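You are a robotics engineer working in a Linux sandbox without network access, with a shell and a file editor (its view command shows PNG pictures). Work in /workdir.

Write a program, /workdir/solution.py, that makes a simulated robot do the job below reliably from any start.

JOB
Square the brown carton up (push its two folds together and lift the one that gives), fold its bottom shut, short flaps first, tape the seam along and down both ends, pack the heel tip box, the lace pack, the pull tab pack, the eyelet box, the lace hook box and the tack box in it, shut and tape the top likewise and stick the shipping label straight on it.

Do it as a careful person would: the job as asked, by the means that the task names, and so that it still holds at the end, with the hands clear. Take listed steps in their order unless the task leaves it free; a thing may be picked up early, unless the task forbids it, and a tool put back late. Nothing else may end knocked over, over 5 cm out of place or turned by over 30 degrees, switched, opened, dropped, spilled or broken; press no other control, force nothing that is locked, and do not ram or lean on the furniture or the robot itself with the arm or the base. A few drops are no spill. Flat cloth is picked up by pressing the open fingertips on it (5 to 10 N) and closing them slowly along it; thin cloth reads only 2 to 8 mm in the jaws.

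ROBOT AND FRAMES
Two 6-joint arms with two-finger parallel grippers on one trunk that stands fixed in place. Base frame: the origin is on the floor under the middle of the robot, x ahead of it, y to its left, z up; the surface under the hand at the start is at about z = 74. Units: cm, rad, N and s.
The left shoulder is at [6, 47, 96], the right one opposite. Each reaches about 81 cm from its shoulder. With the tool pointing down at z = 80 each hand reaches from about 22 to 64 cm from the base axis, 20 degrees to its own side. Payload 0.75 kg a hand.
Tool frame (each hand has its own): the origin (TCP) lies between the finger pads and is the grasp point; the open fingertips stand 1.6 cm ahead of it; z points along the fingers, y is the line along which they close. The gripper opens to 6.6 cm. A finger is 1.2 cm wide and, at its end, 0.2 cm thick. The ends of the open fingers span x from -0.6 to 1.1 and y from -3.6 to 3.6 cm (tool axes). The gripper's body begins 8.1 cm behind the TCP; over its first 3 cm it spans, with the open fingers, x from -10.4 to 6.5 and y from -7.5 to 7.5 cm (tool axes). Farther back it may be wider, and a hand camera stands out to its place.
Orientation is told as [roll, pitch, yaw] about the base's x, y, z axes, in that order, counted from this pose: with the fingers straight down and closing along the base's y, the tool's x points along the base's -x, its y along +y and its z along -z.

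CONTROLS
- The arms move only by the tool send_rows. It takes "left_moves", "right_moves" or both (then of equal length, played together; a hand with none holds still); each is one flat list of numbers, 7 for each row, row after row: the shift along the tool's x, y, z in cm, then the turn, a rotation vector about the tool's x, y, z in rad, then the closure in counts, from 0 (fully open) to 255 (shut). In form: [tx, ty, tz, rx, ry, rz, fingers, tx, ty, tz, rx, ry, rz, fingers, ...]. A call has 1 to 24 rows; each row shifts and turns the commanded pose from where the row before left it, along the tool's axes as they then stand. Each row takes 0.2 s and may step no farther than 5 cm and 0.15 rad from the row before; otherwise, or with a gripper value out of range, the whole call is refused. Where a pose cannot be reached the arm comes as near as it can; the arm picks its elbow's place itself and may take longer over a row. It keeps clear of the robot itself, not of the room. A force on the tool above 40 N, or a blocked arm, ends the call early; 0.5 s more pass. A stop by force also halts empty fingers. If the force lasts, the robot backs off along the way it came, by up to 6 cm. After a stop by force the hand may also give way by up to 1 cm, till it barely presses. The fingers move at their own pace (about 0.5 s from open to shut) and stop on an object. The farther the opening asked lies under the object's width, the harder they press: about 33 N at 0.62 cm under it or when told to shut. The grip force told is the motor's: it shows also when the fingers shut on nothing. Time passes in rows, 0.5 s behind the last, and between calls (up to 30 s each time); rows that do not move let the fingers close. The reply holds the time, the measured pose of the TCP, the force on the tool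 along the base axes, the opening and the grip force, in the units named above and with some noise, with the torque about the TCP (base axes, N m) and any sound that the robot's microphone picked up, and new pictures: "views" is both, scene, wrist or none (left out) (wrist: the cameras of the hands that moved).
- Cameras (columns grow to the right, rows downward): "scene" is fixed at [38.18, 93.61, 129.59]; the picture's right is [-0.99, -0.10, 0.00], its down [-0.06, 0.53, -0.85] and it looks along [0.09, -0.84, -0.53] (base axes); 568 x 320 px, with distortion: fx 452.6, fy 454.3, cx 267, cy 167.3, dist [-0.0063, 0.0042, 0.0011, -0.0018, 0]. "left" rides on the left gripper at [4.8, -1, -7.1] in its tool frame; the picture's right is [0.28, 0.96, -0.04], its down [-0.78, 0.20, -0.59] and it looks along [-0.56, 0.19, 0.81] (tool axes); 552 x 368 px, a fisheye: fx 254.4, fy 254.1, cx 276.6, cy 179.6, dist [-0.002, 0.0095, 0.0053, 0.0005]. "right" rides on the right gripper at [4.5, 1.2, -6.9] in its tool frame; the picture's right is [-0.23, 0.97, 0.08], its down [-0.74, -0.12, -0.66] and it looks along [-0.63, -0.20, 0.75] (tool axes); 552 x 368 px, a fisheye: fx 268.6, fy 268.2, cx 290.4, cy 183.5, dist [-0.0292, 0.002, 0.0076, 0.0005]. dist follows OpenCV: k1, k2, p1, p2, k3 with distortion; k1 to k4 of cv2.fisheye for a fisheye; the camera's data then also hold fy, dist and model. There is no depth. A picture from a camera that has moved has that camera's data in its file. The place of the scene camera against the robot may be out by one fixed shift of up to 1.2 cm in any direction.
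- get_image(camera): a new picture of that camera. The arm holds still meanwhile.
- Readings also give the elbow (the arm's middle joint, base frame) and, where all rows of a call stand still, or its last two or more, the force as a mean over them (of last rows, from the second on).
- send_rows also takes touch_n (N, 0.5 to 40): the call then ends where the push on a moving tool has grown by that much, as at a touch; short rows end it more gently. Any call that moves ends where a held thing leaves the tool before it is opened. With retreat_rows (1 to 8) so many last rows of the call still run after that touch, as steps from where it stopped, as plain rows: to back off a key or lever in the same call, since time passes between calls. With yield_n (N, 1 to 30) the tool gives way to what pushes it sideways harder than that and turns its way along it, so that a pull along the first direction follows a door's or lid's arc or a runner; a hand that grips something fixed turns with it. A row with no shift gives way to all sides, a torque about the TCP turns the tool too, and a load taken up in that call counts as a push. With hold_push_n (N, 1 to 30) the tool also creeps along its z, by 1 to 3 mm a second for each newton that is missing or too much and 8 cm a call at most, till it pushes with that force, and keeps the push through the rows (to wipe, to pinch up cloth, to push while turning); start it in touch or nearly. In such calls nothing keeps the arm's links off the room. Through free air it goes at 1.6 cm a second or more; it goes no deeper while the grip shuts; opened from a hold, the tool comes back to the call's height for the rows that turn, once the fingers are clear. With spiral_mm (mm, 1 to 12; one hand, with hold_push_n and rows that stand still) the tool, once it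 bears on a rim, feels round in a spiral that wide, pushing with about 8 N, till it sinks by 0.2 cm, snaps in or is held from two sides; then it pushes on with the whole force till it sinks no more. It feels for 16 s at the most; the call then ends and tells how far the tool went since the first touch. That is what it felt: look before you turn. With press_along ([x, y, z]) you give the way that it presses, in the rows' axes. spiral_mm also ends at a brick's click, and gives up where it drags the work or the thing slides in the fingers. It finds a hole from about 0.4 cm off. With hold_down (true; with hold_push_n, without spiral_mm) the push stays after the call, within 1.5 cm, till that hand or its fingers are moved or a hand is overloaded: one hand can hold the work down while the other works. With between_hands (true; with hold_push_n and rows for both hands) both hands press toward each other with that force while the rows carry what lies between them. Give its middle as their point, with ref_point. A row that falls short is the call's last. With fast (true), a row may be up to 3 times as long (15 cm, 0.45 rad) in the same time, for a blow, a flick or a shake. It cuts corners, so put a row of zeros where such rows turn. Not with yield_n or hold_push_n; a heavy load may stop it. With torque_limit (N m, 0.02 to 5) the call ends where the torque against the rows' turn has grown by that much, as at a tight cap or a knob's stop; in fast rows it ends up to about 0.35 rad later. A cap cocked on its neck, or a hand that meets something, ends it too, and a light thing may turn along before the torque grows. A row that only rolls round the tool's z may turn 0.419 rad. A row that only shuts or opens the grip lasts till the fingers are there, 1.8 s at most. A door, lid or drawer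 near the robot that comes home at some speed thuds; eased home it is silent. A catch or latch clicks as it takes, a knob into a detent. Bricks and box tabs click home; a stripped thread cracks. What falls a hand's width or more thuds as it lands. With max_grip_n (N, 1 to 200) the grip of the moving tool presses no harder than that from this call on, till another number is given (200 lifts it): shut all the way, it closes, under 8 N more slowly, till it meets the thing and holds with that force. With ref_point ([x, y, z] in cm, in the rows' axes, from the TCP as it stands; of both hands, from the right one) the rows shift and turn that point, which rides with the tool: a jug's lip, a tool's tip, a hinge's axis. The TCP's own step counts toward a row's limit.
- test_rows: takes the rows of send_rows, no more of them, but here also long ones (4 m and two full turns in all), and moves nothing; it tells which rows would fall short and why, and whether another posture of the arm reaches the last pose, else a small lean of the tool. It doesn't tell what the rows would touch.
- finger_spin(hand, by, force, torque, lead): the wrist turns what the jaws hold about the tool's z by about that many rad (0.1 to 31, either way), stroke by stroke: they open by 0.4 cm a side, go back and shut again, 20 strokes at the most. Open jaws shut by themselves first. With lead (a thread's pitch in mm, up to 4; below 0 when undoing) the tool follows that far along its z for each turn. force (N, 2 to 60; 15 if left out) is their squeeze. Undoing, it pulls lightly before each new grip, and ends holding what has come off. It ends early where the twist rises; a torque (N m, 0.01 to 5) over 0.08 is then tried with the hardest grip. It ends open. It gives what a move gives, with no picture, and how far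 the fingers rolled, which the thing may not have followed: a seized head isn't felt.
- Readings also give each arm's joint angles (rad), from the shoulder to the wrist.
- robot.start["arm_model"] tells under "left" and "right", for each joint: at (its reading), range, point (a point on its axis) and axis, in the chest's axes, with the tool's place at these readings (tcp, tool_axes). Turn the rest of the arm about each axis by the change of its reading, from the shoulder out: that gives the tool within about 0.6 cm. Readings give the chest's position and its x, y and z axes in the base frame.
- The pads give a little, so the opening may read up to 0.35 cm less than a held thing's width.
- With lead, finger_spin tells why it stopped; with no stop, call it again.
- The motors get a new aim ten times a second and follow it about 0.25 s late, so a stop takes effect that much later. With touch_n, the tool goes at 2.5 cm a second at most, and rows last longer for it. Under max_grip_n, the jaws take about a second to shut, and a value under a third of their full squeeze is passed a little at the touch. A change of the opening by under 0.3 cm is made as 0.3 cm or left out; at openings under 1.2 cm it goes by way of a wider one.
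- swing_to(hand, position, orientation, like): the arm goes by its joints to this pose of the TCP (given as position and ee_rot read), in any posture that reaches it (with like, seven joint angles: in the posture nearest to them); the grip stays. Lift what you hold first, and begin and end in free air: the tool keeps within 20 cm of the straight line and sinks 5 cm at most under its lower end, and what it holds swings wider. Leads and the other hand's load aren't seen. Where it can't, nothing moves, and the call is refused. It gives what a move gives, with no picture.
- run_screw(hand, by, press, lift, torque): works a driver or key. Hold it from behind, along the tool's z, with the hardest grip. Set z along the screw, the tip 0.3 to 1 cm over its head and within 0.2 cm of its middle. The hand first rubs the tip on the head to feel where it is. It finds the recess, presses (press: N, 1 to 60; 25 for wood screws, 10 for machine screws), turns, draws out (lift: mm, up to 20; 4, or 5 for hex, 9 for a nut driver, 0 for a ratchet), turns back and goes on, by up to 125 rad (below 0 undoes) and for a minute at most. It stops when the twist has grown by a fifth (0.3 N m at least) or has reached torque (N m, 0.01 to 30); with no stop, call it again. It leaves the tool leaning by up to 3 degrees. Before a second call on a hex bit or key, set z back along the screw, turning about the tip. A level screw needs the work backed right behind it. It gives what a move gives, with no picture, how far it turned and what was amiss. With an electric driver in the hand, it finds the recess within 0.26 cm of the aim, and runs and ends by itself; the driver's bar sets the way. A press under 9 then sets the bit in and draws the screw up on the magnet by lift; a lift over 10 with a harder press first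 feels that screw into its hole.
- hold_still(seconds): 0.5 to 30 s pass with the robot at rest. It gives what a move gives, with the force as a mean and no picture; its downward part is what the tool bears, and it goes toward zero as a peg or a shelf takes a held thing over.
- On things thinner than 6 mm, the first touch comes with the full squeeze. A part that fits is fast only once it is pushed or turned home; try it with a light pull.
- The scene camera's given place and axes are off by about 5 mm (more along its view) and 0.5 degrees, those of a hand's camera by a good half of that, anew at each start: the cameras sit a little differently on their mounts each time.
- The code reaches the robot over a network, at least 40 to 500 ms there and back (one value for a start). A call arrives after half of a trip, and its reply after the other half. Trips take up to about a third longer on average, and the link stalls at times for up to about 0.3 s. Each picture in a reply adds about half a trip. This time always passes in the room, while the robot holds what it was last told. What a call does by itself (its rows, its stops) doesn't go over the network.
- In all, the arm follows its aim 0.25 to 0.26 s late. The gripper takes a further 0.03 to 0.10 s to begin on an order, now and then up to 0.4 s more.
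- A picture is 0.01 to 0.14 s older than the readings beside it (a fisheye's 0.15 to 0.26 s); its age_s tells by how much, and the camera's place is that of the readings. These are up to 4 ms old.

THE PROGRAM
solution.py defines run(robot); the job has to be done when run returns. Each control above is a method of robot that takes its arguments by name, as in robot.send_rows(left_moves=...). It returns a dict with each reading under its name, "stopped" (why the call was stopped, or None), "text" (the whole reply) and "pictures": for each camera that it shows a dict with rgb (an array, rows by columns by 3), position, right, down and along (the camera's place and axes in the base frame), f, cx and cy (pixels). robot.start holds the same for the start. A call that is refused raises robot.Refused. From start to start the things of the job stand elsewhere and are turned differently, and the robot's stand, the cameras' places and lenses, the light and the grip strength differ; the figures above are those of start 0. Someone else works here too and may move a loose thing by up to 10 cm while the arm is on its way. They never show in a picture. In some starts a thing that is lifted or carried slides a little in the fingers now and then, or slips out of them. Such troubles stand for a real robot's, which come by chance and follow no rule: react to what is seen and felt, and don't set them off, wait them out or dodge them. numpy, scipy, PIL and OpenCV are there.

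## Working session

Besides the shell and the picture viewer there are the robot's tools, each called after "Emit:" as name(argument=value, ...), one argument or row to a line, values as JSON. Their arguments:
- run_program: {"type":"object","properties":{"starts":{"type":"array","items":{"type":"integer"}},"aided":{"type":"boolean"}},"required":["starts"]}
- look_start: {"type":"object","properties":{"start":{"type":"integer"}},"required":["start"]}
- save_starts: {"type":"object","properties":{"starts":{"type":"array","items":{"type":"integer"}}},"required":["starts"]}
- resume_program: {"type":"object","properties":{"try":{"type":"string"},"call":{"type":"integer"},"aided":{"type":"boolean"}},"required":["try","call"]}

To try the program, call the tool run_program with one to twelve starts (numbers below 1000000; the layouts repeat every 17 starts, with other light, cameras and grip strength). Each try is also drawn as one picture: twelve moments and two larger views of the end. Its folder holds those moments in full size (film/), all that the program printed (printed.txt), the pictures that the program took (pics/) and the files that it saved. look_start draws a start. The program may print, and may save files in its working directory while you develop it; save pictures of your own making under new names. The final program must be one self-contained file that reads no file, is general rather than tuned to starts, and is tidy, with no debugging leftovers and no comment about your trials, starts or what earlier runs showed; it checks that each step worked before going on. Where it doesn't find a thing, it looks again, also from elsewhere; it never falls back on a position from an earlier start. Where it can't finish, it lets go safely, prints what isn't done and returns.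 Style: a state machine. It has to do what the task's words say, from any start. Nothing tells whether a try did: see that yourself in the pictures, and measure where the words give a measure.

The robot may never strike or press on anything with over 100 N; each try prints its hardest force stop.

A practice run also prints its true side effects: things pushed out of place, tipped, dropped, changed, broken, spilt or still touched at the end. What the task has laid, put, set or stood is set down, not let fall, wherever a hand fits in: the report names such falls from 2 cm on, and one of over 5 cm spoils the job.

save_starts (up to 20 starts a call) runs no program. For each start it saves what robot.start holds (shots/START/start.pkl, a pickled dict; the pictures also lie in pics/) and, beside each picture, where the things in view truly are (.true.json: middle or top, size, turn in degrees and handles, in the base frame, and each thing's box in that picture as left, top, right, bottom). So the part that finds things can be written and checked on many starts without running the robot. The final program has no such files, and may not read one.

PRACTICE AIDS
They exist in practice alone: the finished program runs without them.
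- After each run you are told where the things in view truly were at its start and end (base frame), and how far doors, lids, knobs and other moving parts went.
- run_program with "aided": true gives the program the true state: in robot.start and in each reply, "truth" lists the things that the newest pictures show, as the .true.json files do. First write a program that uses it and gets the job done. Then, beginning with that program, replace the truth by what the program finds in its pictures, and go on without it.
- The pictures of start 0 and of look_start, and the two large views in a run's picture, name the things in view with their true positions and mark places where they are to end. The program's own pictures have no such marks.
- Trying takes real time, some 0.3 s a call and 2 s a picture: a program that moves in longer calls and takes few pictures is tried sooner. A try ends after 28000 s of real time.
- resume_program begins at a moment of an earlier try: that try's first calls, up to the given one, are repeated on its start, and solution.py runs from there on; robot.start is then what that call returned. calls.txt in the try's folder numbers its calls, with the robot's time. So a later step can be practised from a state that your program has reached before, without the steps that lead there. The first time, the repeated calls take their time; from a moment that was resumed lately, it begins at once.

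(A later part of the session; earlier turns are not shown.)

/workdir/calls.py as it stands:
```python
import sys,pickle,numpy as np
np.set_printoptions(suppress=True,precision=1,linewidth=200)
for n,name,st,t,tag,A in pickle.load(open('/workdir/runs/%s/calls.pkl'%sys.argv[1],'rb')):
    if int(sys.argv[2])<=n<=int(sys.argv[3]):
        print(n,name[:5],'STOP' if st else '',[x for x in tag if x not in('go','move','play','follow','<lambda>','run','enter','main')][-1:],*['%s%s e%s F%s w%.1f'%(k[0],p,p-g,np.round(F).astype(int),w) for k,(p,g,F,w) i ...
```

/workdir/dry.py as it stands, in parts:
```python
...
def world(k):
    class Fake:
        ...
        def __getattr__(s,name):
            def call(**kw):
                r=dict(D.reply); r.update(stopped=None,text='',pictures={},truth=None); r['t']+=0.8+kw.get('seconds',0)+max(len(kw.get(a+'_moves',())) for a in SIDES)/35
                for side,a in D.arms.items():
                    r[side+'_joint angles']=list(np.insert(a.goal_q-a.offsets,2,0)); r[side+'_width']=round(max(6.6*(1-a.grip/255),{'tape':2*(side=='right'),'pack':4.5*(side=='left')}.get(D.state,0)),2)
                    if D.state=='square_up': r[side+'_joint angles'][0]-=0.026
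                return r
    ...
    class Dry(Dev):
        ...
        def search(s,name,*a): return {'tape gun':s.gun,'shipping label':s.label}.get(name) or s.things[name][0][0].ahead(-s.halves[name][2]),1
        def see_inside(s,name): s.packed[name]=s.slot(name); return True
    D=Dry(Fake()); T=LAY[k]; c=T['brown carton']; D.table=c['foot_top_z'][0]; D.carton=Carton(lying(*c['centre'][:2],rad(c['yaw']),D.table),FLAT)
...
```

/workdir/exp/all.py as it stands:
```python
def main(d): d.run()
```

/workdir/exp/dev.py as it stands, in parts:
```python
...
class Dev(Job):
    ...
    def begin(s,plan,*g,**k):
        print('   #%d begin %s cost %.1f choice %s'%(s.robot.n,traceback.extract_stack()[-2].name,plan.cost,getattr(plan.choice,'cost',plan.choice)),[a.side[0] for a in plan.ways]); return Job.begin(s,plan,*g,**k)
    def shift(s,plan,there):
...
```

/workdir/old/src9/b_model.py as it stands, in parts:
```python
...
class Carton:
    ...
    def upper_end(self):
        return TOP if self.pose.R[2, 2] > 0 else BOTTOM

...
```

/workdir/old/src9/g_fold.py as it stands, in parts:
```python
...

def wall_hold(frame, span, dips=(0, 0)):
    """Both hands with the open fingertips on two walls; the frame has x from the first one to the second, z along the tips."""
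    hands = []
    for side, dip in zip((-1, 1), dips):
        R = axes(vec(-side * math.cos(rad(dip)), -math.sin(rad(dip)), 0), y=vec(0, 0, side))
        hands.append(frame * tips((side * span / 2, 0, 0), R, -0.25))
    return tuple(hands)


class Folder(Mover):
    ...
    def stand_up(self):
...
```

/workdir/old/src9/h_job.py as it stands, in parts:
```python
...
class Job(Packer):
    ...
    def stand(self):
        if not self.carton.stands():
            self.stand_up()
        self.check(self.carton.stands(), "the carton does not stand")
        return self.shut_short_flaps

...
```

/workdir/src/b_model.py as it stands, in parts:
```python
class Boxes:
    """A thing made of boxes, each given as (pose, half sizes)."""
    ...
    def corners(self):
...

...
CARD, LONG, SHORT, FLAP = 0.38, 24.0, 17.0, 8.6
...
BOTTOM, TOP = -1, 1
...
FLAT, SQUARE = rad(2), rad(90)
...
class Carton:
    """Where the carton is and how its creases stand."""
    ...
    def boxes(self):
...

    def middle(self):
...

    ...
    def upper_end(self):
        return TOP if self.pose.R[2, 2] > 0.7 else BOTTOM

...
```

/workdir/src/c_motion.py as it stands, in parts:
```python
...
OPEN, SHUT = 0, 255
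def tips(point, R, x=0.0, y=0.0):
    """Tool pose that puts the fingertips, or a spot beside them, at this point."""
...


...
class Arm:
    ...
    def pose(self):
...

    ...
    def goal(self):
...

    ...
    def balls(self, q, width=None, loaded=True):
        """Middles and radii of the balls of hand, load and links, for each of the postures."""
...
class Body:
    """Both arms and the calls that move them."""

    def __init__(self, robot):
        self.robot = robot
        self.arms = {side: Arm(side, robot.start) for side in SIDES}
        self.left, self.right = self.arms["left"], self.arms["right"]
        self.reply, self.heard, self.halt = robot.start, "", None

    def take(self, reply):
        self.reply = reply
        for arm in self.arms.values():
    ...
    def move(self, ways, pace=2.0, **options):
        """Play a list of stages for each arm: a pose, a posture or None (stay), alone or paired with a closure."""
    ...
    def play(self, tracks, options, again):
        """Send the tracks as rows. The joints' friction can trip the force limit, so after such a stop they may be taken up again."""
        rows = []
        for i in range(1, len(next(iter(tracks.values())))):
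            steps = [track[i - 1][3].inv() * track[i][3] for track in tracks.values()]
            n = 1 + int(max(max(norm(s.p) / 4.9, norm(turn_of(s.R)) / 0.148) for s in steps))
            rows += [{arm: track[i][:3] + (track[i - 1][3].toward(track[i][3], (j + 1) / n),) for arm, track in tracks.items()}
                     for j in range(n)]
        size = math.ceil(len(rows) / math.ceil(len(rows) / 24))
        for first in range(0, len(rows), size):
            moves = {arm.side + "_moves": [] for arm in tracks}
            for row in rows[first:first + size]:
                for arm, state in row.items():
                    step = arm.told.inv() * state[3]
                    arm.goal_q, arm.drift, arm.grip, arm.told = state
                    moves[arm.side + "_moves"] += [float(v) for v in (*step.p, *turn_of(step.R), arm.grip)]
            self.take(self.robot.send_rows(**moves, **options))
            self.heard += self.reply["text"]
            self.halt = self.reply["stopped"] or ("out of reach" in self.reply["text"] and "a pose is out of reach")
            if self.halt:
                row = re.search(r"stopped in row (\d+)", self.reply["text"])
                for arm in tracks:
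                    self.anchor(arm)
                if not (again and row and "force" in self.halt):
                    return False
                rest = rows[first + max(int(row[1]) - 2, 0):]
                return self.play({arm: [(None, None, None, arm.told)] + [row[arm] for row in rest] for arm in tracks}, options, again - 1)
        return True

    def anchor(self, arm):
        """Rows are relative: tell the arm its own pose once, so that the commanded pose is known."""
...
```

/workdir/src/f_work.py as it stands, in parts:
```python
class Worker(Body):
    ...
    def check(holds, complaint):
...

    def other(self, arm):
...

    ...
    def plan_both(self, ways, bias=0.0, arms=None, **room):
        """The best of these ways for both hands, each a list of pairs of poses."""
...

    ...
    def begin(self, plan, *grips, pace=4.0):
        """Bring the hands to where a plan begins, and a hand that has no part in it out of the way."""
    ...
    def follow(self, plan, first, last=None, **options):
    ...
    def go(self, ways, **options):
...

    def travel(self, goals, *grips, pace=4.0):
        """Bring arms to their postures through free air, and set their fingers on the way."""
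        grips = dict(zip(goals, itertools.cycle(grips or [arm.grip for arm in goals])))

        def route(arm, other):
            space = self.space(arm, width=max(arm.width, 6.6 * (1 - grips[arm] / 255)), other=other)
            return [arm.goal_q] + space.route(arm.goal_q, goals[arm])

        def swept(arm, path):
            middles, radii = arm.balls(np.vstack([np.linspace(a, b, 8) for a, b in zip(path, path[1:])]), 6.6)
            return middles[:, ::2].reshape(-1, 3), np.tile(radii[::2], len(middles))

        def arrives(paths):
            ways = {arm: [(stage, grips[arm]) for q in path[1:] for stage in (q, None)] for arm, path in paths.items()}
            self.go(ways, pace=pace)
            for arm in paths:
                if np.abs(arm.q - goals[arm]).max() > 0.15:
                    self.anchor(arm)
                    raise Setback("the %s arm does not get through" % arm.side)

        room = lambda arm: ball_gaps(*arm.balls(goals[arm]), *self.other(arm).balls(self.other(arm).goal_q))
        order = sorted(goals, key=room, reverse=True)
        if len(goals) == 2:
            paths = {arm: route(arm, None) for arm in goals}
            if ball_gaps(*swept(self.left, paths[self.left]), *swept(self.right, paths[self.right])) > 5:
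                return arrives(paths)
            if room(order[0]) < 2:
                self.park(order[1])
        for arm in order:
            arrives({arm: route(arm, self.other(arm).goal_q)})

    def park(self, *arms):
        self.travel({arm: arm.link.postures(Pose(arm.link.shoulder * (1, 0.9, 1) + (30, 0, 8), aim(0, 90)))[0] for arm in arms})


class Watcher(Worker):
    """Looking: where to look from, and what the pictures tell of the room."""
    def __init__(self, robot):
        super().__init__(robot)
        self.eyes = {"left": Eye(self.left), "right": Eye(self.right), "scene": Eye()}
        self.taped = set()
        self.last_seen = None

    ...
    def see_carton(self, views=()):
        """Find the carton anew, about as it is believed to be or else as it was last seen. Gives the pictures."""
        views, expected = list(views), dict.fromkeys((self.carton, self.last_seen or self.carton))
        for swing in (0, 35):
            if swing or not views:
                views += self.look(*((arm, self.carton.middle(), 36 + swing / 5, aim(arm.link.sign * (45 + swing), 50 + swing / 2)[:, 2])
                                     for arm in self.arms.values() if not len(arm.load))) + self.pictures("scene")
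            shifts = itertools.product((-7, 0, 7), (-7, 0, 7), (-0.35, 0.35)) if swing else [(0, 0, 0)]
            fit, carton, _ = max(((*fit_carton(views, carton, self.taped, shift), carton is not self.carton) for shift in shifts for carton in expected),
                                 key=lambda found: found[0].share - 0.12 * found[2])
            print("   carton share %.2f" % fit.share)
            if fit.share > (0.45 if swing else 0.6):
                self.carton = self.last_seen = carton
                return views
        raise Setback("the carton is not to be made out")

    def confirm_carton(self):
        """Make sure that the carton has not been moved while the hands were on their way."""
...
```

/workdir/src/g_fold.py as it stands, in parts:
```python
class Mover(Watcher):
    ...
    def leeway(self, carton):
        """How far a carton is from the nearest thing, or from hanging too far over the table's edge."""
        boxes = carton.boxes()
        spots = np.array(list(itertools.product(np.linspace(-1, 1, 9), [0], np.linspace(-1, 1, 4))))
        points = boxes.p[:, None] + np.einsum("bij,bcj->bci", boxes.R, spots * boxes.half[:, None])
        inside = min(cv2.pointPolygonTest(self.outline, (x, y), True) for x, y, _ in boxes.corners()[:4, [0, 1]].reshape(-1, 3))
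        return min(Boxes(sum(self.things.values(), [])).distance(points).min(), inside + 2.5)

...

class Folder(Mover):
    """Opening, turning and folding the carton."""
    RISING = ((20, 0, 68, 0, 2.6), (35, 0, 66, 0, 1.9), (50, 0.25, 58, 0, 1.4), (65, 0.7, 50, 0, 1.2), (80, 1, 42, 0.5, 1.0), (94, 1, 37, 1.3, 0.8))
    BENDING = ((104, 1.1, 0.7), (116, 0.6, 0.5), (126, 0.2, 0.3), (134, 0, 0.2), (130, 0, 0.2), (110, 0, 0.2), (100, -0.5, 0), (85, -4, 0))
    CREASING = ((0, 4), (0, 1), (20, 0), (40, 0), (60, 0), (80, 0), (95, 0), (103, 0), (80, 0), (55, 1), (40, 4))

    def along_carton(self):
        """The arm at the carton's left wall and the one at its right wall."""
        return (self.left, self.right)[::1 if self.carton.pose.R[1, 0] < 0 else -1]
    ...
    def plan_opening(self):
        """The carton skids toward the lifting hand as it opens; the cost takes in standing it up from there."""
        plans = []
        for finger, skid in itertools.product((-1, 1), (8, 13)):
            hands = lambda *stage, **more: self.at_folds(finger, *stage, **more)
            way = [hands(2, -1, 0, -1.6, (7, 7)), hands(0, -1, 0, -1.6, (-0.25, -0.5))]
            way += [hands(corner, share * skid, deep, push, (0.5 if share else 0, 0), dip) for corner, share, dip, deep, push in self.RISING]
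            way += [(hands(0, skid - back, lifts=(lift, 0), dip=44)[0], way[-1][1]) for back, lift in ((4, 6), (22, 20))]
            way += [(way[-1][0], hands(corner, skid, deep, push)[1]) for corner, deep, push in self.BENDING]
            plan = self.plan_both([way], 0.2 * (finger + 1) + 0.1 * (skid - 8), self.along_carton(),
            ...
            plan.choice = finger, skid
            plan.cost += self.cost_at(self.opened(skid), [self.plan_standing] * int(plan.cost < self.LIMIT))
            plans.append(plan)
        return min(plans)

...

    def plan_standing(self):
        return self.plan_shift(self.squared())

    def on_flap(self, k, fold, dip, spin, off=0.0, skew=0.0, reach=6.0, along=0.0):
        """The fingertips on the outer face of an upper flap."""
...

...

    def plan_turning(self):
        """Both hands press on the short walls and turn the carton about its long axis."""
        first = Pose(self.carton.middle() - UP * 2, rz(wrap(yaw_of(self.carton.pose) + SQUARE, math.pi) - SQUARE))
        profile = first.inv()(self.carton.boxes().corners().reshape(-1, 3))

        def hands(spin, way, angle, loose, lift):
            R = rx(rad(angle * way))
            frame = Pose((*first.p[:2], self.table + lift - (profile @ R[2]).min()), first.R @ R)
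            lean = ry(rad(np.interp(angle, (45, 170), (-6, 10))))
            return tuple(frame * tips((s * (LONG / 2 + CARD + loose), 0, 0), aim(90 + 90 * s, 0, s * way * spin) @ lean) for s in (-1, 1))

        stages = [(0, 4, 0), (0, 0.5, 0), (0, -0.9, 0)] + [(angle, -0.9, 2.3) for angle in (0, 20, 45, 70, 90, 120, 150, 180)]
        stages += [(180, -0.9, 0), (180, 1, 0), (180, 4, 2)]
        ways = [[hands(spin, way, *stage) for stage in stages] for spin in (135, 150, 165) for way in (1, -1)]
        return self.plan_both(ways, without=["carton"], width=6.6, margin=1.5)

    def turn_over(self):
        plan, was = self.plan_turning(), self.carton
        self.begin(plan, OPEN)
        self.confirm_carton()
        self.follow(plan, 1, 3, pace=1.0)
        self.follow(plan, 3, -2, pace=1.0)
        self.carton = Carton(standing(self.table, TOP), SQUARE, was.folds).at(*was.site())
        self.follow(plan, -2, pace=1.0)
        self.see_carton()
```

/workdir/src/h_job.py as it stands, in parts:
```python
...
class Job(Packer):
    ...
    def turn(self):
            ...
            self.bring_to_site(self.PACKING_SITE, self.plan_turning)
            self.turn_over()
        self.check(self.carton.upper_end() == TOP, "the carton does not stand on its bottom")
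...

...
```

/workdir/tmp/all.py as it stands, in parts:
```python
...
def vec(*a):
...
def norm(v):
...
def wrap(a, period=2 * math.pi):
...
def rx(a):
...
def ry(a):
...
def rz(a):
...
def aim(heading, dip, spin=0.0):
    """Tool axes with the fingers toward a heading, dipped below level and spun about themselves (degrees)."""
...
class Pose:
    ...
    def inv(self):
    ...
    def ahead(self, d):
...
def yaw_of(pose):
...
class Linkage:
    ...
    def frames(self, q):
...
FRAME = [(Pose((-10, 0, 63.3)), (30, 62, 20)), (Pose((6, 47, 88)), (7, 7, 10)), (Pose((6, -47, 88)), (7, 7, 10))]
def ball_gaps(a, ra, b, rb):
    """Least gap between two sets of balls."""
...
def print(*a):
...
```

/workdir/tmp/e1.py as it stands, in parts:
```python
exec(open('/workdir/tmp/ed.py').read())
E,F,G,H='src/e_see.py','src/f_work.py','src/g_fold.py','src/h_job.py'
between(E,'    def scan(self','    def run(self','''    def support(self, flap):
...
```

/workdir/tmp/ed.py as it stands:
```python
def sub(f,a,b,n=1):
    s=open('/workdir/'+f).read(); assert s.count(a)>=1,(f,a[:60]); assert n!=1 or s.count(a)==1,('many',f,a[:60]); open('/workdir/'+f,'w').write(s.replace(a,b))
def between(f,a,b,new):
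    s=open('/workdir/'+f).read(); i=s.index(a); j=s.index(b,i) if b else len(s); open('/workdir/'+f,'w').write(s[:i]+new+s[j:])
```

```bash
cd /workdir; grep -E "TXT (34[5-9]|35[0-6]) " runs/077_start102/out.txt; grep -E "TXT (20[0-9]|21[0-9]) |!! #2[12]" runs/077_start109/out.txt;  python3 calls.py 077_start109 203 222 | cut -c1-160; grep -h "out of reach" runs/077*/out.txt; head -c 600 runs/077_start109/printed.txt
```

```text
   TXT 353 right hand out of reach, approached as far as the arm can: row 2 (row 2: the arm can't take that pose from this posture; short by 0.6 cm and
   TXT 211 left hand out of reach, approached as far as the arm can: row 17 (row 17: the arm can't take that pose from this posture; short by 0.3 cm an
!! #213 turn a pose is out of reach [('turn', 2012), ('turn_over', 1570), ('see_carton', 2153), ('see_carton', 1239), ('look', 1198), ('travel', 1153), ('arrives', 1142), ('go', 1120)]
!! #219 turn the left arm does not get through [('see_carton', 1239), ('look', 1198), ('travel', 1153), ('arrives', 1146)]
204 send_  ['arrives'] l[36.6 12.9 95.4] e[ 0.  -0.1 -0.2] F[ 6 -8 -2] w6.6 r[ 46.7  -2.8 113.7] e[-0.1  0.4  0.5] F[-14  -8  -3] w6.6
205 send_  ['arrives'] l[33.7 15.4 85.2] e[0.  0.1 0. ] F[-3  2  9] w6.6 r[ 45.6 -15.   85.9] e[0.2 0.4 0.7] F[3 2 3] w6.6
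207 send_  ['turn_over'] l[35.4 11.3 85.3] e[-0.   0.6  0.1] F[-14  25  13] w6.6 r[ 45.4 -12.   85.9] e[ 1.7 -1.2  0.7] F[ 21 -11 -11] w6.6
208 send_  ['turn_over'] l[35.8 11.3 84.7] e[ 0.3  0.6 -0. ] F[-7 17 11] w6.6 r[ 45.  -12.   84.5] e[ 1.4 -1.3 -0.2] F[  9 -12   0] w6.6
209 send_  ['turn_over'] l[35.9 11.5 80.7] e[ 0.4  0.8 -0.1] F[-11  19  15] w6.6 r[ 45. -12.  81.] e[ 1.4 -1.3  0.2] F[-14 -22   9] w6.6
210 send_  ['turn_over'] l[33.6 15.1 82.9] e[-0.1 -0.2  0.1] F[  4  -4 -12] w6.6 r[ 45.8 -15.   83.5] e[0.4 0.4 0.7] F[ 17   4 -12] w6.6
211 send_  ['arrives'] l[35.  12.2 95.3] e[ 9.1 -0.9 -2.1] F[ 3  2 -9] w6.6 r[ 35.4 -15.4  95.7] e[ 4.8  2.3 -0.6] F[14  4 -5] w6.6
212 swing  ['arrives'] l[35.  12.1 95.4] e[-0.1 -0.1  0.1] F[-1  0  2] w6.6 r[ 35.4 -15.5  95.6] e[ 4.7  2.3 -0.7] F[14  4 -4] w6.6
213 swing  ['arrives'] l[35.  12.1 95.4] e[-0.1 -0.1  0.1] F[-1  0  2] w6.6 r[ 35.3 -15.5  95.6] e[-0.  -0.  -0.1] F[ 2  0 -2] w6.6
214 send_  ['let_go'] l[35.  12.1 95.4] e[-0.1 -0.1  0.1] F[-2  0  2] w6.6 r[ 35.3 -15.5  95.6] e[-0.  -0.  -0.1] F[ 2  0 -2] w6.6
215 send_  ['let_go'] l[33.3 14.  99. ] e[-0.2  0.  -0. ] F[  8 -10  -3] w6.6 r[ 35.3 -15.5  95.6] e[-0.  -0.  -0.1] F[ 2  0 -2] w6.6
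216 send_  ['let_go'] l[33.3 14.1 99. ] e[-0.2  0.1 -0.1] F[ 8 -8 -3] w6.6 r[ 35.3 -15.5  95.6] e[-0.  -0.  -0.1] F[ 2  1 -2] w6.6
217 send_  ['let_go'] l[33.3 14.1 99. ] e[-0.2  0.1 -0.1] F[  8 -10  -3] w6.6 r[ 35.3 -17.9  99.1] e[-0.1  0.2 -0.1] F[ -2   2 -10] w6.6
218 send_  ['arrives'] l[32.5 17.8 96.8] e[-0.1 -0.1 -0.2] F[-9  6 -3] w6.6 r[ 30.7 -17.7  96.5] e[0.1 0.1 0.2] F[14  5 -2] w6.6
219 swing  ['travel'] l[32.5 17.9 96.8] e[ 0.   0.1 -0. ] F[-2  2 -3] w6.6 r[ 30.6 -17.7  96.4] e[0.  0.  0.1] F[13  6 -2] w6.6
220 send_  ['let_go'] l[32.5 17.9 96.8] e[ 0.   0.1 -0. ] F[-2  4 -3] w6.6 r[ 30.6 -17.7  96.4] e[0.  0.  0.1] F[13  6 -1] w6.6
221 send_  ['let_go'] l[ 31.9  19.5 101.3] e[ 0.   0.2 -0. ] F[ 0 -2 -9] w6.6 r[ 30.6 -17.7  96.4] e[0.  0.  0.1] F[13  6 -2] w6.6
222 send_  ['let_go'] l[ 31.9  19.5 101.3] e[ 0.   0.2 -0. ] F[ 0 -2 -8] w6.6 r[ 30.6 -17.7  96.4] e[0.  0.  0.1] F[14  6 -1] w6.6
   TXT 353 right hand out of reach, approached as far as the arm can: row 2 (row 2: the arm can't take that pose from this posture; short by 0.6 cm and
!! #355 turn a pose is out of reach [('turn', 2012), ('turn_over', 1570), ('see_carton', 2153), ('see_carton', 1239), ('look', 1198), ('travel', 1153), ('arrives', 1142), ('go', 1120)]
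   TXT 22 left hand out of reach, approached as far as the arm can: row 3 (row 3: the arm can't take that pose from this posture; short by 0.9 cm and 
!! #23 survey a pose is out of reach [('survey', 1932), ('look_round', 1210), ('travel', 1157), ('arrives', 1142), ('go', 1120)]
   TXT 48 right hand out of reach, approached as far as the arm can: row 10 (row 10: the arm can't take that pose from this posture; short by 0.6 cm a
!! #49 survey a pose is out of reach [('survey', 1932), ('look_round', 1210), ('travel', 1157), ('arrives', 1142), ('go', 1120)]
   TXT 211 left hand out of reach, approached as far as the arm can: row 17 (row 17: the arm can't take that pose from this posture; short by 0.3 cm an
!! #213 turn a pose is out of reach [('turn', 2012), ('turn_over', 1570), ('see_carton', 2153), ('see_carton', 1239), ('look', 1198), ('travel', 1153), ('arrives', 1142), ('go', 1120)]
```

```bash
cd /workdir; cp old/src9/*.py src/; python3 - <<'EOF'
import sys; sys.path.insert(0,'tmp')
from ed import *
sub('src/b_model.py',"TOP if self.pose.R[2, 2] > 0 else BOTTOM","TOP if self.pose.R[2, 2] > 0.7 else BOTTOM")
between('src/g_fold.py',"    def plan_standing(self):","    def on_flap(",'')
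between('src/g_fold.py',"def wall_hold(","class Folder(",'')
sub('src/g_fold.py',"[self.plan_standing] * int","[self.plan_turning] * int")
sub('src/g_fold.py',"Boxes(sum(self.things.values(), []))","Boxes(sum(self.things.values(), FRAME))")
between('src/g_fold.py',"    def plan_turning(self):",None,'''    def plan_turning(self):
        """Both hands press on the short walls and turn the carton about its long axis, till the end that is to be shut next is up.

        The plan's choice is how the carton lies after each quarter turn.
        """
        carton, plans = self.carton, []
        level = rz(wrap(yaw_of(carton.pose) + SQUARE, math.pi) - SQUARE)
        first = Pose(carton.middle() + carton.pose.R[:, 2] * 2 * bool(self.taped), level)
        held = Carton(first.inv() * Pose(carton.middle(), carton.pose.R), SQUARE, carton.folds)
        profile, end = held.boxes().corners().reshape(-1, 3), held.pose.R[:, 2] * (TOP if self.taped else BOTTOM)

        def frame(angle, lift=0.0):
            return Pose((*first.p[:2], self.table + lift - (profile @ rx(angle)[2]).min()), level @ rx(angle))

        def hand(frame, side, spin, loose):
            R = frame.R @ aim(90 + 90 * side, 0, side * spin)
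            return tips(frame(side * (LONG / 2 + CARD + loose), 0, 0), R @ ry(np.clip(-R[2, 0] / 4, -0.12, 0.17)))

        for whole in (angle for angle in SQUARE * vec(1, -1, 2, -2) if rx(angle)[2] @ end > 0.7):
            lifted = [frame(angle, 2.3) for angle in np.linspace(0, whole, 9)]
            stages = [(frame(0), loose) for loose in (4, 1, -0.5)] + [(each, -0.5) for each in lifted]
            stages += [(frame(whole), -0.5), (frame(whole), 1), (frame(whole, 2), 4)]
            spins = [spin for spin in range(0, 360, 15) if abs(aim(0, 0, spin)[:, 1] @ end) < 0.72 and (self.taped or spin % 90 == 45)]
            plan = self.plan_both([[(hand(each, -1, spin, loose), hand(each, 1, spin, loose)) for each, loose in stages] for spin in spins],
                                  without=["carton"], width=6.6, margin=1.5)
            turned = lambda frame: Carton(frame * held.pose, SQUARE, carton.folds)
            plan.cost += 5 * max(1.5 - min(self.leeway(turned(each)) for each in lifted[1:]), 0)
            plan.choice = [turned(frame(angle)) for angle in np.linspace(0, whole, 1 + round(abs(whole) / SQUARE))[1:]]
            plans.append(plan)
        return min(plans)

    def turn_over(self):
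        plan, tighter = self.plan_turning(), 0.0
        self.begin(plan, OPEN)
        self.confirm_carton()
        self.follow(plan, 1, 3, pace=1.0)
        for _ in range(3):
            push = np.mean([-arm.force @ arm.goal.R[:, 2] for arm in plan.ways])
            print("   push", push, tighter)
            if push < 17:
                tighter += (20 - push) / 25
                self.go({arm: [way[2].ahead(tighter)] for arm, way in plan.ways.items()})
        self.check(tighter < 1.5, "the hands have missed the carton's walls")
        self.doubts += plan.choice
        self.go({arm: [pose.ahead(tighter) for pose in way[3:-2]] for arm, way in plan.ways.items()}, pace=1.0)
        self.carton = plan.choice[-1]
        self.follow(plan, -2, pace=1.0)
        self.see_carton()
''')
sub('src/h_job.py',"self.stand_up()","self.turn_over()")
sub('src/f_work.py',"self.last_seen = None","self.doubts = []")
sub('src/f_work.py',"about as it is believed to be or else as it was last seen.","about as it is believed to be or else as it may have been left.")
sub('src/f_work.py',"dict.fromkeys((self.carton, self.last_seen or self.carton))","dict.fromkeys([self.carton] + self.doubts)")
sub('src/f_work.py',"self.carton = self.last_seen = carton","self.carton, self.doubts = carton, [carton]")
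between('src/f_work.py',"    def travel(","    def park(",'''    def travel(self, goals, *grips, pace=4.0):
        """Bring arms to their postures through free air, and set their fingers on the way."""
        grips = dict(zip(goals, itertools.cycle(grips or [arm.grip for arm in goals])))

        def route(arm, other):
            space = self.space(arm, width=max(arm.width, 6.6 * (1 - grips[arm] / 255)), other=other)
            return [arm.goal_q] + space.route(arm.goal_q, goals[arm])

        def swept(arm, path):
            middles, radii = arm.balls(np.vstack([np.linspace(a, b, 8) for a, b in zip(path, path[1:])]), 6.6)
            return middles[:, ::2].reshape(-1, 3), np.tile(radii[::2], len(middles))

        def arrives(paths, again=2):
            for arm in paths:
                arm.trim = np.zeros(6)
            ways = {arm: [(stage, grips[arm]) for q in path[1:] for stage in (q, None)] for arm, path in paths.items()}
            self.check(self.move(ways, pace=pace) or self.halt == self.OUT_OF_REACH, self.halt)
            for arm in paths:
                if np.abs(arm.q - goals[arm]).max() > 0.15 or norm(arm.pose.p - arm.link.frames(goals[arm])[2].p) > 1:
                    print("   astray", arm.side, arm.q - goals[arm])
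                    self.anchor(arm)
                    self.check(again, "the %s arm does not get through" % arm.side)
                    arrives({arm: route(arm, self.other(arm).goal_q)}, again - 1)

        room = lambda arm: ball_gaps(*arm.balls(goals[arm]), *self.other(arm).balls(self.other(arm).goal_q))
        order = sorted(goals, key=room, reverse=True)
        if len(goals) == 2:
            paths = {arm: route(arm, None) for arm in goals}
            if ball_gaps(*swept(self.left, paths[self.left]), *swept(self.right, paths[self.right])) > 5:
                return arrives(paths)
            if room(order[0]) < 2:
                self.park(order[1])
        for arm in order:
            arrives({arm: route(arm, self.other(arm).goal_q)})

''')
sub('src/c_motion.py','''    """Both arms and the calls that move them."""
''','''    """Both arms and the calls that move them."""
    OUT_OF_REACH = "a pose is out of reach"
''')
sub('src/c_motion.py','''and "a pose is out of reach")''','''and self.OUT_OF_REACH)''')
sub('dry.py',"                    if D.state=='square_up'","                    r[side+'_contact_force']=-20*a.goal.R[:,2]\n                    if D.state=='square_up' and 'open_up' in str(traceback.extract_stack()[-9:]) and 'travel' not in str(traceback.extract_stack())")
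EOF
time ./dryall.sh; grep -h "begin turn_over" tmp/dry_?.txt | awk '{printf "%s ",$5}'
```

```text
#### layout 0
!! #112 pack the hand does not reach into the carton [('pack', 2010), ('pack_item', 1795)]
#### layout 1
   #6 begin open_up cost 14.7 choice (-1, 13) ['l', 'r']
!! #6 square_up the hands have no room to work [('square_up', 1957), ('open_up', 1405), ('begin', 2137), ('begin', 1109)]
#### layout 2
   #84 begin turn_over cost 5.0 choice [<L.Carton object at 0x7fa45adf8f50>, <L.Carton object at 0x7fa45adfaff0>] ['l', 'r']
   #112 begin pack_item cost 11.6 choice 29 ['l']
   #168 begin fold_long cost 7.9 choice 34 ['l', 'r']
!! #179 tape the hands have no room to work [('tape', 1989), ('run_tape', 1677), ('begin', 2137), ('begin', 1109)]
#### layout 3
!! #102 pack the hand does not reach into the carton [('pack', 2010), ('pack_item', 1795)]
#### layout 4
   #44 begin fold_long cost 4.5 choice 14 ['l', 'r']
   #107 begin pack_item cost 6.4 choice (-27, 0, -16) ['l']
!! #146 pack the hand does not reach into the carton [('pack', 2010), ('pack_item', 1795)]
#### layout 5
!! #99 pack the hand does not reach into the carton [('pack', 2010), ('pack_item', 1795)]
#### layout 6
   #6 begin open_up cost 6.5 choice (1, 8) ['l', 'r']
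   #84 begin turn_over cost 7.5 choice [<L.Carton object at 0x7fa45ace55b0>, <L.Carton object at 0x7fa45ace64b0>] ['l', 'r']
   #91 begin pack_item cost 4.9 choice (-27, 180, 16) ['l']
!! #101 pack the hand does not reach into the carton [('pack', 2010), ('pack_item', 1795)]
#### layout 7
!! #95 pack the left arm finds no free way [('pack', 2010), ('pack_item', 1796), ('begin', 2137), ('begin', 1114), ('travel', 1162), ('route', 1135), ('route', 
#### layout 8
!! #109 pack the hand does not reach into the carton [('pack', 2010), ('pack_item', 1795)]
#### layout 9
   #155 begin pack_item cost 4.2 choice 19 ['l']
!! #185 tape the hands have no room to work [('tape', 1989), ('run_tape', 1677), ('begin', 2137), ('begin', 1109)]
#### layout 10
   #80 begin turn_over cost 8.8 choice [<L.Carton object at 0x7fde3833ac90>, <L.Carton object at 0x7fde383382f0>] ['l', 'r']
!! #104 pack the hand does not reach into the carton [('pack', 2010), ('pack_item', 1795)]
#### layout 11
   #97 begin pack_item cost 4.2 choice (-18, 180, 16) ['l']
!! #106 pack the hand does not reach into the carton [('pack', 2010), ('pack_item', 1795)]
#### layout 12
   #116 begin pack_item cost 6.3 choice 31 ['l']
!! #180 tape the hands have no room to work [('tape', 1989), ('run_tape', 1677), ('begin', 2137), ('begin', 1109)]
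#### layout 13
!! #104 pack the hand does not reach into the carton [('pack', 2010), ('pack_item', 1795)]
#### layout 14
   #43 begin fold_long cost 4.5 choice 14 ['l', 'r']
!! #105 pack the hand does not reach into the carton [('pack', 2010), ('pack_item', 1795)]
#### layout 15
   #102 begin pack_item cost 10.1 choice 29 ['l']
   #148 begin tuck cost 4.6 choice 2 ['l', 'r']
!! #155 shut_long_flaps the hands have no room to work [('shut_long_flaps', 1980), ('fold_long', 1504), ('begin', 2137), ('begin', 1109)]
#### layout 16
!! #32 shut_short_flaps the left arm finds no free way [('shut_short_flaps', 1971), ('fold_short', 1450), ('begin', 2137), ('begin', 1114), ('travel', 1156), ('
0.5 1.6 0.5 5.0 0.6 0.7 0.6 2.3 0.7 0.4 1.6 7.5 0.4 1.6 0.6 0.3 3.5 1.4 1.7 8.8 0.6 2.4 0.7 2.9 1.2 1.1 0.7 1.5 0.6 2.8 0.6 
real	6m54.242s
user	12m46.089s
sys	0m0.923s
```

```bash
cd /workdir; for s in 102 103 107 108 109; do echo "## $s"; grep -E "grasp|^   tape|TRUE gun|held thing" runs/077_start$s/out.txt | cut -c1-130 | sed -E 's/([0-9]\.[0-9]{2})[0-9]+/\1/g' | tr '\n' ';' | sed 's/  */ /g'; echo; done
```

```text
## 102
 #144 begin see_grasp cost 0.0 choice 9 ['r']; grasp [ 41.45 -17.29 -2.04 0.03 -0.01 -0. ] 0.90; TRUE gun [-0.06 -0.06 0.26] [-0.05 -0.08 0.16]; tape 0.76 0.18; tape 0.57 0.48; tape 0.18 0.93; tape [0.95, 0.58, 0.0]; TXT 196 stopped in row 18 (right hand): the held thing left the tool;!! #197 tape stopped in row 18 (right hand): the held thing left the tool; the commanded pose [('tape', 1998), ('take_gun', 1625),; #216 begin see_grasp cost 0.1 choice 10 ['r']; grasp [ 36.72 -16.94 -1.31 -0.09 -0.01 -0. ] 0.90; TRUE gun [-0.1 0.01 0.12] [-0.04 -0. 0.05]; tape 0.75 0.18; tape 0.60 0.48; tape 0.19 0.92; tape [0.91, 0.58, 0.0]; #273 begin see_grasp cost 0.1 choice 9 ['r'];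 TXT 275 stopped in row 4 (right hand): the held thing left the tool;!! #276 tape stopped in row 4 (right hand): the held thing left the tool; the commanded pose [('tape', 1999), ('see_grasp', 2164); #292 begin see_grasp cost 0.1 choice 9 ['r']; grasp [ 41.29 -17.33 -1.84 0.01 -0.01 -0. ] 0.90; TRUE gun [-0.13 -0.05 0.33] [-0.12 -0.06 0.26]; tape 0.85 0.16; tape 0.54 0.57; tape 0.21 0.91; tape [0.95, 0.5, 0.0]; TXT 388 stopped in row 1 (left hand): the held thing left the tool;!! #389 pack stopped in row 1 (left hand): the held thing left the tool; the commanded pose i [('pack', 2021), ('pack_item', 1818);
## 103
 #180 begin see_grasp cost 0.0 choice 10 ['r']; grasp [ 38.99 -16.68 -1.64 -0.1 -0.01 -0. ] 0.89; TRUE gun [ 0.22 -0.14 0.34] [ 0.24 -0.17 0.3 ]; tape 0.72 0.29; tape 0.35 0.84; tape 0.12 0.98; tape [1.0, 0.0, 0.0]; #431 begin see_grasp cost 0.0 choice 10 ['r']; grasp [ 38.89 -16.8 -1.56 -0.08 -0.01 -0.01] 0.89; TRUE gun [ 0.33 -0.15 0.28] [ 0.3 -0.15 0.31]; tape 0.80 0.20; tape 0.92 0.10; tape 0.12 0.96; tape [1.0, 1.0, 0.0];
## 107
 #140 begin see_grasp cost 0.0 choice 11 ['r']; grasp [ 40.15 -16.97 -1.56 -0.2 -0.03 0.02] 0.81; TRUE gun [-0.3 -0.01 0.21] [-0.21 -0.32 0.21]; tape 0.75 0.21; tape 0.25 0.96; tape 0.95 0.09; tape [1.0, 0.0, 1.0]; TXT 289 stopped in row 3 (left hand): the held thing left the tool;!! #290 pack stopped in row 3 (left hand): the held thing left the tool; the commanded pose i [('pack', 2021), ('pack_item', 1817); #394 begin see_grasp cost 0.0 choice 11 ['r']; grasp [ 40.83 -17.33 -1.69 -0.18 -0.03 0.01] 0.80; TRUE gun [-0.27 -0.02 0.21] [-0.2 -0.22 0.22]; tape 0.83 0.18; tape 0.36 0.85; tape 0.84 0.06; tape [1.0, 0.0, 1.0];
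## 108
 #295 begin see_grasp cost 0.1 choice 11 ['r']; grasp [ 39.95 -17.08 -1.77 -0.08 -0.01 -0.01] 0.88; TRUE gun [ 0.02 -0.01 0.09] [ 0.06 -0.07 0.18]; tape 0.73 0.26; tape 0.93 0.05; tape 0.16 0.94; tape [0.91, 1.0, 0.0]; #754 begin see_grasp cost 0.1 choice 8 ['r']; grasp [ 38.58 -17.29 -1.59 -0.08 -0.01 -0. ] 0.93; TRUE gun [-0.02 -0.07 0.17] [ 0.01 -0.1 0.17]; #801 begin see_grasp cost 0.1 choice 8 ['r']; grasp [ 41.02 -17.37 -1.94 -0.1 -0.01 -0.01] 0.86; TRUE gun [ 0.03 -0.13 0.2 ] [ 0.06 -0.13 0.34]; #849 begin see_grasp cost 0.1 choice 8 ['r']; grasp [ 40.06 -17.04 -1.76 -0.09 -0.01 -0.01] 0.89; TRUE gun [-0.08 -0.07 0.22] [-0.04 -0.11 0.29];
## 109
 #153 begin see_grasp cost 0.0 choice 21 ['r']; grasp [ 40.48 -17.11 -1.81 0.09 -0. -0. ] 0.90; TRUE gun [ 0.13 -0.07 0.15] [0.2 0.03 0.16]; tape 0.76 0.19; tape 0.34 0.85; tape 0.23 0.86; tape [1.0, 0.0, 0.0]; #416 begin see_grasp cost 0.0 choice 21 ['r']; grasp [ 40.44 -17.1 -1.78 0.05 -0. -0. ] 0.90; TRUE gun [ 0.11 -0.03 0.18] [ 0.11 -0.02 0.09]; tape 0.83 0.16; tape 0.33 0.81; tape 0.20 0.89; tape [1.0, 0.08, 0.0];
```

```bash
cd /workdir; sed -i 's/def see_inside(s,name): s.packed\[name\]=s.slot(name); return True/def see_inside(s,name): s.packed[name]=s.slot(name); s.things.pop(name); return True/' dry.py; sed -i "s/getattr(plan.choice,'cost',plan.choice))/getattr(plan.choice,'cost',str(plan.choice)[:20]))/" exp/dev.py; cat tmp/L.py; cat > tmp/t1.py <<'EOF'
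import sys; sys.path.insert(0,'/workdir/tmp')
from L import *
ims=[]
for run in ('077_start103','077_start109','077_start107'):
    P=pickle.load(open('/workdir/runs/%s/pics.pkl'%run,'rb'))
    for p in P:
        if 'tape_seen' in p['tag']:
            ims.append(cv2.imdecode(np.frombuffer(p['data']['rgb'],np.uint8),1)[40:320,70:480,::-1])
cv2.imwrite('/workdir/tmp/m.png',np.vstack([np.hstack(ims[i:i+4]) for i in range(0,12,4)]))
EOF
python3 tmp/t1.py
```

```text
import sys,glob,os,pickle
_src=''.join(open(f).read() for f in sorted(glob.glob('/workdir/src/[a-h]_*.py'))+['/workdir/exp/dev.py'])
open('/workdir/tmp/all.py','w').write(_src)
exec(compile(_src,'/workdir/tmp/all.py','exec'))
del print
def survey_dir(k): return '/workdir/runs/07%d_start%d'%(k>11,k)
def load_pics(d):
    P=pickle.load(open(d+'/pics.pkl','rb')); T={}
    for p in P:
        for t in p['truth'] or (): T.setdefault(t['name'],t)
    return P,T
def montage(I,cols,out='/workdir/tmp/m.png',s=1.0):
    I=[cv2.resize(np.ascontiguousarray(i),None,fx=s,fy=s,interpolation=cv2.INTER_AREA if s<1 else cv2.INTER_CUBIC) for i in I]; h=max(i.shape[0] for i in I); w=max(i.shape[1] for i in I)
    M=np.zeros((h*((len(I)-1)//cols+1),w*cols,3),np.uint8)
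    for k,i in enumerate(I): M[k//cols*h:k//cols*h+i.shape[0],k%cols*w:k%cols*w+i.shape[1]]=i if i.ndim==3 else i[...,None]
    cv2.imwrite(out,M[...,::-1])
def load_views(d):
    P,T=load_pics(d); arms={k:a for k,a in dec(P[0]['arms']).items()}
    for a in arms.values(): a.offsets=np.zeros(6)
    eyes={k:Eye(arms.get(k)) for k in ('left','right','scene')}; V=[]
    for p in P:
        A=dec(p['arms'])
        for k,a in arms.items(): a.reading,a.width,a.load=A[k].reading,A[k].width,A[k].load
        v=View(p['data'],eyes[p['cam']],arms.values()); v.name=p['cam']; v.A=A.get(p['cam']); v.P=p; V.append(v)
    return V,T,eyes,arms
def calibrated(k):
    V,T,eyes,arms=load_views(survey_dir(k)); x,cast=pickle.load(open('/workdir/tmp/cal.pkl','rb'))[k]
    for i,n in enumerate(('left','right','scene')): eyes[n].mount=x[4+6*i:10+6*i]; eyes[n].cast=cast[n]
    for i,n in enumerate(SIDES): arms[n].offsets=x[22+6*i:28+6*i]
    for v in V:
        v.place(); A=dec(v.P['arms'])
        for n,a in arms.items(): a.reading,a.width=A[n].reading,A[n].width
        v.cover=v.robot_depth(arms.values())
    return V,T,eyes,arms,x
def draw(v,B,col=(255,0,0),im=None):
    im=v.rgb.copy() if im is None else im; i,l,uv,n,b=B.contour(v,.5); ok=v.shows(B.place(i,l))
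    for p in uv[ok]: im[int(p[1]+.5),int(p[0]+.5)]=col
    return im
def view_of(p):
    A=dec(p['arms']); e=Eye(A.get(p['cam'])); e.mount,e.cast=p['eye']; d=dict(p['data'])
    if isinstance(d['rgb'],bytes): d['rgb']=cv2.imdecode(np.frombuffer(d['rgb'],np.uint8),-1)
    v=View(d,e,A.values()); v.P=p; v.A=A; return v
def groups(run,*tags):
    P=pickle.load(open('/workdir/runs/%s/pics.pkl'%run,'rb')); T={}; G=[]; last=-9
    for p in P:
        for t in p['truth'] or (): T[t['name']]=t
        if any(t in p['tag'] for t in tags):
            if p['n']!=last+1: G.append([])
            last=p['n']; p['T']=dict(T); G[-1].append(p)
    return G
def truth_of(g):
    return true_carton({t['name']:t for p in g for t in p['truth'] or ()},g[-1]['T'],g[-1]['off'],dec(g[-1]['carton']))
```

View /workdir/tmp/m.png

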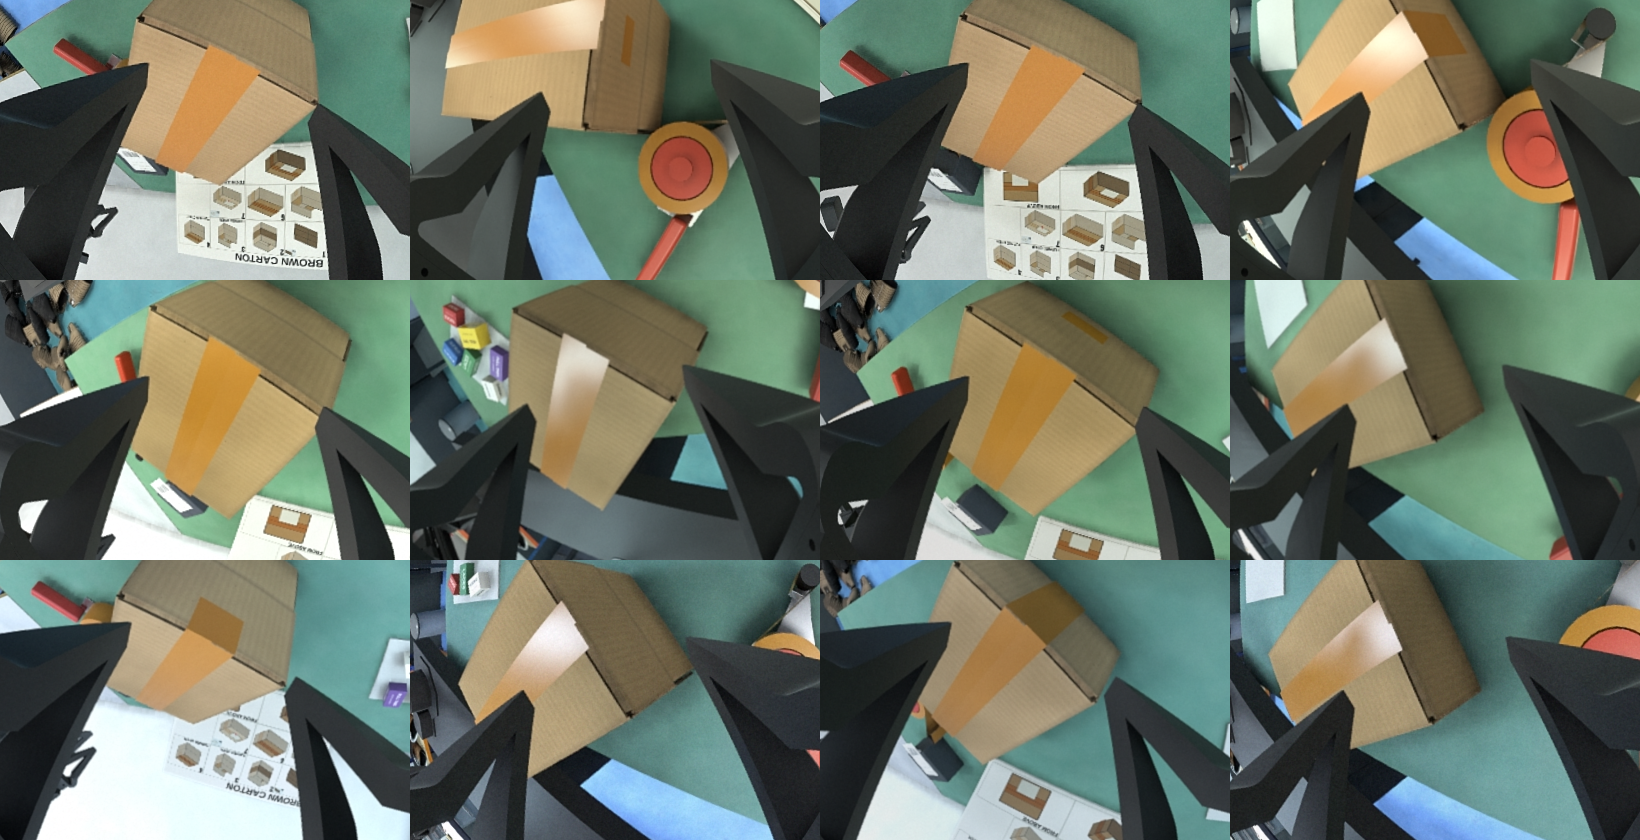

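```bash
cd /workdir; python3 - <<'EOF'
import cv2,numpy as np
m=cv2.imread('tmp/m.png')
c=[m[0:130,170:330],m[0:130,530:690],m[0:130,1340:1500],m[290:420,980:1140],m[570:700,140:300],m[570:700,520:680]]
c=[cv2.resize(x,None,fx=3,fy=3,interpolation=cv2.INTER_CUBIC) for x in c]
cv2.imwrite('tmp/m2.png',np.vstack([np.hstack(c[:3]),np.hstack(c[3:])]))
EOF
for r in "103 185 205" "103 436 455" "107 147 162"; do set -- $r; python3 calls.py 077_start$1 $2 $3 r | grep -E "run_tape|cut_tape"; grep -E "TXT" runs/077_start$1/out.txt | awk -v a=$2 -v b=$3 '$2>=a && $2<=b' | cut -c1-60 | tr '\n' ' '; echo; done; ls old/exp6 | tr '\n' ' '
```

```text
190 send_  ['run_tape'] r[ 56.4  -6.  105.8] e[ 0.   0.4 -0.4] F[-26 -17 -16] w2.2
191 send_ STOP ['run_tape'] r[ 55.6  -5.6 105.1] e[ 3.3 -1.3 -1.1] F[-26 -17 -17] w2.2
192 swing  ['run_tape'] r[ 55.7  -5.6 105.1] e[ 3.3 -1.2 -1.1] F[-27 -18 -16] w2.2
193 swing  ['run_tape'] r[ 55.7  -5.6 105.1] e[ 0.  0. -0.] F[-4 -2 -8] w2.2
194 send_  ['run_tape'] r[ 53.3  -5.  106.3] e[ 1.  -0.6  0.1] F[29 16  4] w2.2
195 send_  ['run_tape'] r[ 49.6  -3.1 112.3] e[-0.1 -0.1  0.2] F[18 18  5] w2.2
196 send_  ['run_tape'] r[ 41.7   0.9 112.1] e[-0.  -0.2  1.4] F[ 3  1 -4] w2.2
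197 send_  ['run_tape'] r[ 41.7   0.9 112.1] e[-0.1 -0.2  1.3] F[ 0 -1 -6] w2.2
199 send_  ['run_tape'] r[ 41.6   0.8 112. ] e[-0.2 -0.2  1.3] F[ 0 -1 -6] w2.2
200 send_  ['run_tape'] r[ 33.3   5.  112.1] e[ 0.2 -0.5  1.3] F[-1 -6 -5] w2.2
201 send_  ['run_tape'] r[ 25.6   9.4 111.1] e[-0.   0.1 -0.5] F[ -3 -26 -16] w2.2
202 send_  ['run_tape'] r[ 19.   12.8 106.8] e[ 0.1 -0.  -0.5] F[  4 -30 -12] w2.2
203 send_  ['run_tape'] r[ 19.2  12.4 101.3] e[-0.9  0.2 -0.4] F[-4  5  3] w2.2
204 send_  ['cut_tape'] r[ 23.9  10.3 105.6] e[-0.9  0.5  0.6] F[-3 28  3] w2.3
205 send_  ['cut_tape'] r[ 14.2  15.1 104.3] e[ 0.  -0.2 -0.2] F[  6 -33 -13] w2.2
   TXT 191 stopped in row 3 (right hand): the force on the t    TXT 194 heard: rip    TXT 196 heard: snap, rip, rip, rip    TXT 200 heard: rip, rip, rip    TXT 201 heard: rip    TXT 204 heard: snap 
441 send_  ['run_tape'] r[60.  -7.3 97.9] e[-0.3 -0.2  0. ] F[-24 -16 -10] w2.2
442 send_ STOP ['run_tape'] r[59.3 -7.1 96.3] e[ 2.9 -2.2 -1.6] F[-21 -12  -8] w2.2
443 swing  ['run_tape'] r[59.2 -7.1 96.3] e[ 2.9 -2.2 -1.6] F[-21 -11  -9] w2.2
444 swing  ['run_tape'] r[59.3 -7.1 96.3] e[0.1 0.  0. ] F[16 10  1] w2.2
445 send_  ['run_tape'] r[57.2 -6.  98.5] e[ 0.9 -1.1  0.6] F[30 17 -1] w2.2
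446 send_  ['run_tape'] r[ 53.8  -3.6 104.2] e[ 0.1 -0.1  0.4] F[24 20  5] w2.2
447 send_  ['run_tape'] r[ 46.    0.6 103.8] e[ 0.1 -0.1  1.4] F[17 18  5] w2.2
448 send_  ['run_tape'] r[ 46.    0.6 103.8] e[ 0.1 -0.1  1.4] F[18 17  6] w2.2
450 send_  ['run_tape'] r[ 46.    0.6 103.7] e[ 0.1 -0.1  1.3] F[17 17  5] w2.2
451 send_  ['run_tape'] r[ 37.5   5.3 103.9] e[ 0.1 -0.1  1.4] F[12 18  3] w2.2
452 send_  ['run_tape'] r[ 29.8   9.4 103.2] e[-0.1  0.  -0. ] F[ -1 -15  -7] w2.2
453 send_  ['run_tape'] r[23.2 12.8 98.9] e[ 0.1 -0.1 -0. ] F[  1 -24  -5] w2.2
454 send_  ['run_tape'] r[23.5 12.5 93.2] e[-0.9  0.2 -0.2] F[-4  6  2] w2.2
455 send_  ['cut_tape'] r[28.1 10.3 97.4] e[-0.9  0.5  0.8] F[-2 25 -2] w2.2
   TXT 442 stopped in row 3 (right hand): the force on the t    TXT 446 heard: rip, rip    TXT 447 heard: rip, rip, rip    TXT 451 heard: rip, rip, rip    TXT 452 heard: rip    TXT 455 heard: snap 
151 send_  ['run_tape'] r[ 57.5 -17.  105.6] e[ 0.   0.2 -0.1] F[-23 -10 -14] w2.2
152 send_  ['run_tape'] r[ 54.1 -15.1 105.9] e[ 0.5 -0.2  0.1] F[25 10  1] w2.2
153 send_  ['run_tape'] r[ 51.1 -12.8 111.7] e[-0.   0.5  0.1] F[21 14  6] w2.2
154 send_  ['run_tape'] r[ 43.5  -8.5 111.6] e[-0.1  0.1  1.3] F[16 14  9] w2.2
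155 send_  ['run_tape'] r[ 43.4  -8.5 111.6] e[-0.1  0.1  1.3] F[16 12  9] w2.2
157 send_  ['run_tape'] r[ 43.4  -8.5 111.6] e[-0.1  0.1  1.2] F[15 13  7] w2.2
158 send_  ['run_tape'] r[ 35.3  -3.3 111.6] e[0.  0.3 1.2] F[11 15  6] w2.2
159 send_  ['run_tape'] r[ 28.    1.2 111.2] e[-0.2  0.3 -0. ] F[ -3 -20 -14] w2.2
160 send_  ['run_tape'] r[ 21.5   5.1 107.2] e[-0.2  0.2  0. ] F[  2 -17  -7] w2.2
161 send_  ['run_tape'] r[ 20.5   5.8 104.5] e[-2.   1.5  3.2] F[-13  16  20] w2.3
162 send_  ['cut_tape'] r[ 26.2   2.1 106.5] e[-0.9  0.6  1.9] F[-3 20  8] w2.2
   TXT 154 heard: rip, rip, rip    TXT 158 heard: rip, rip, rip    TXT 159 heard: rip    TXT 161 heard: rip    TXT 162 heard: snap, rip, snap 
e1.py e2.py e3.py e4.py e5.py e6.py e7.py e8.py e9.py f1.py f2.py f3.py f4.py f5.py f6.py g1.py g2.py h1.py k1.py k2.py k3.py l1.py l2.py l3.py r1.py r2.py r3.py r4.py r5.py r6.py s1.py s2.py s3.py s4.py s5.py s6.py t1.py t2.py t3.py t4.py t5.py v1.py x.py 
```

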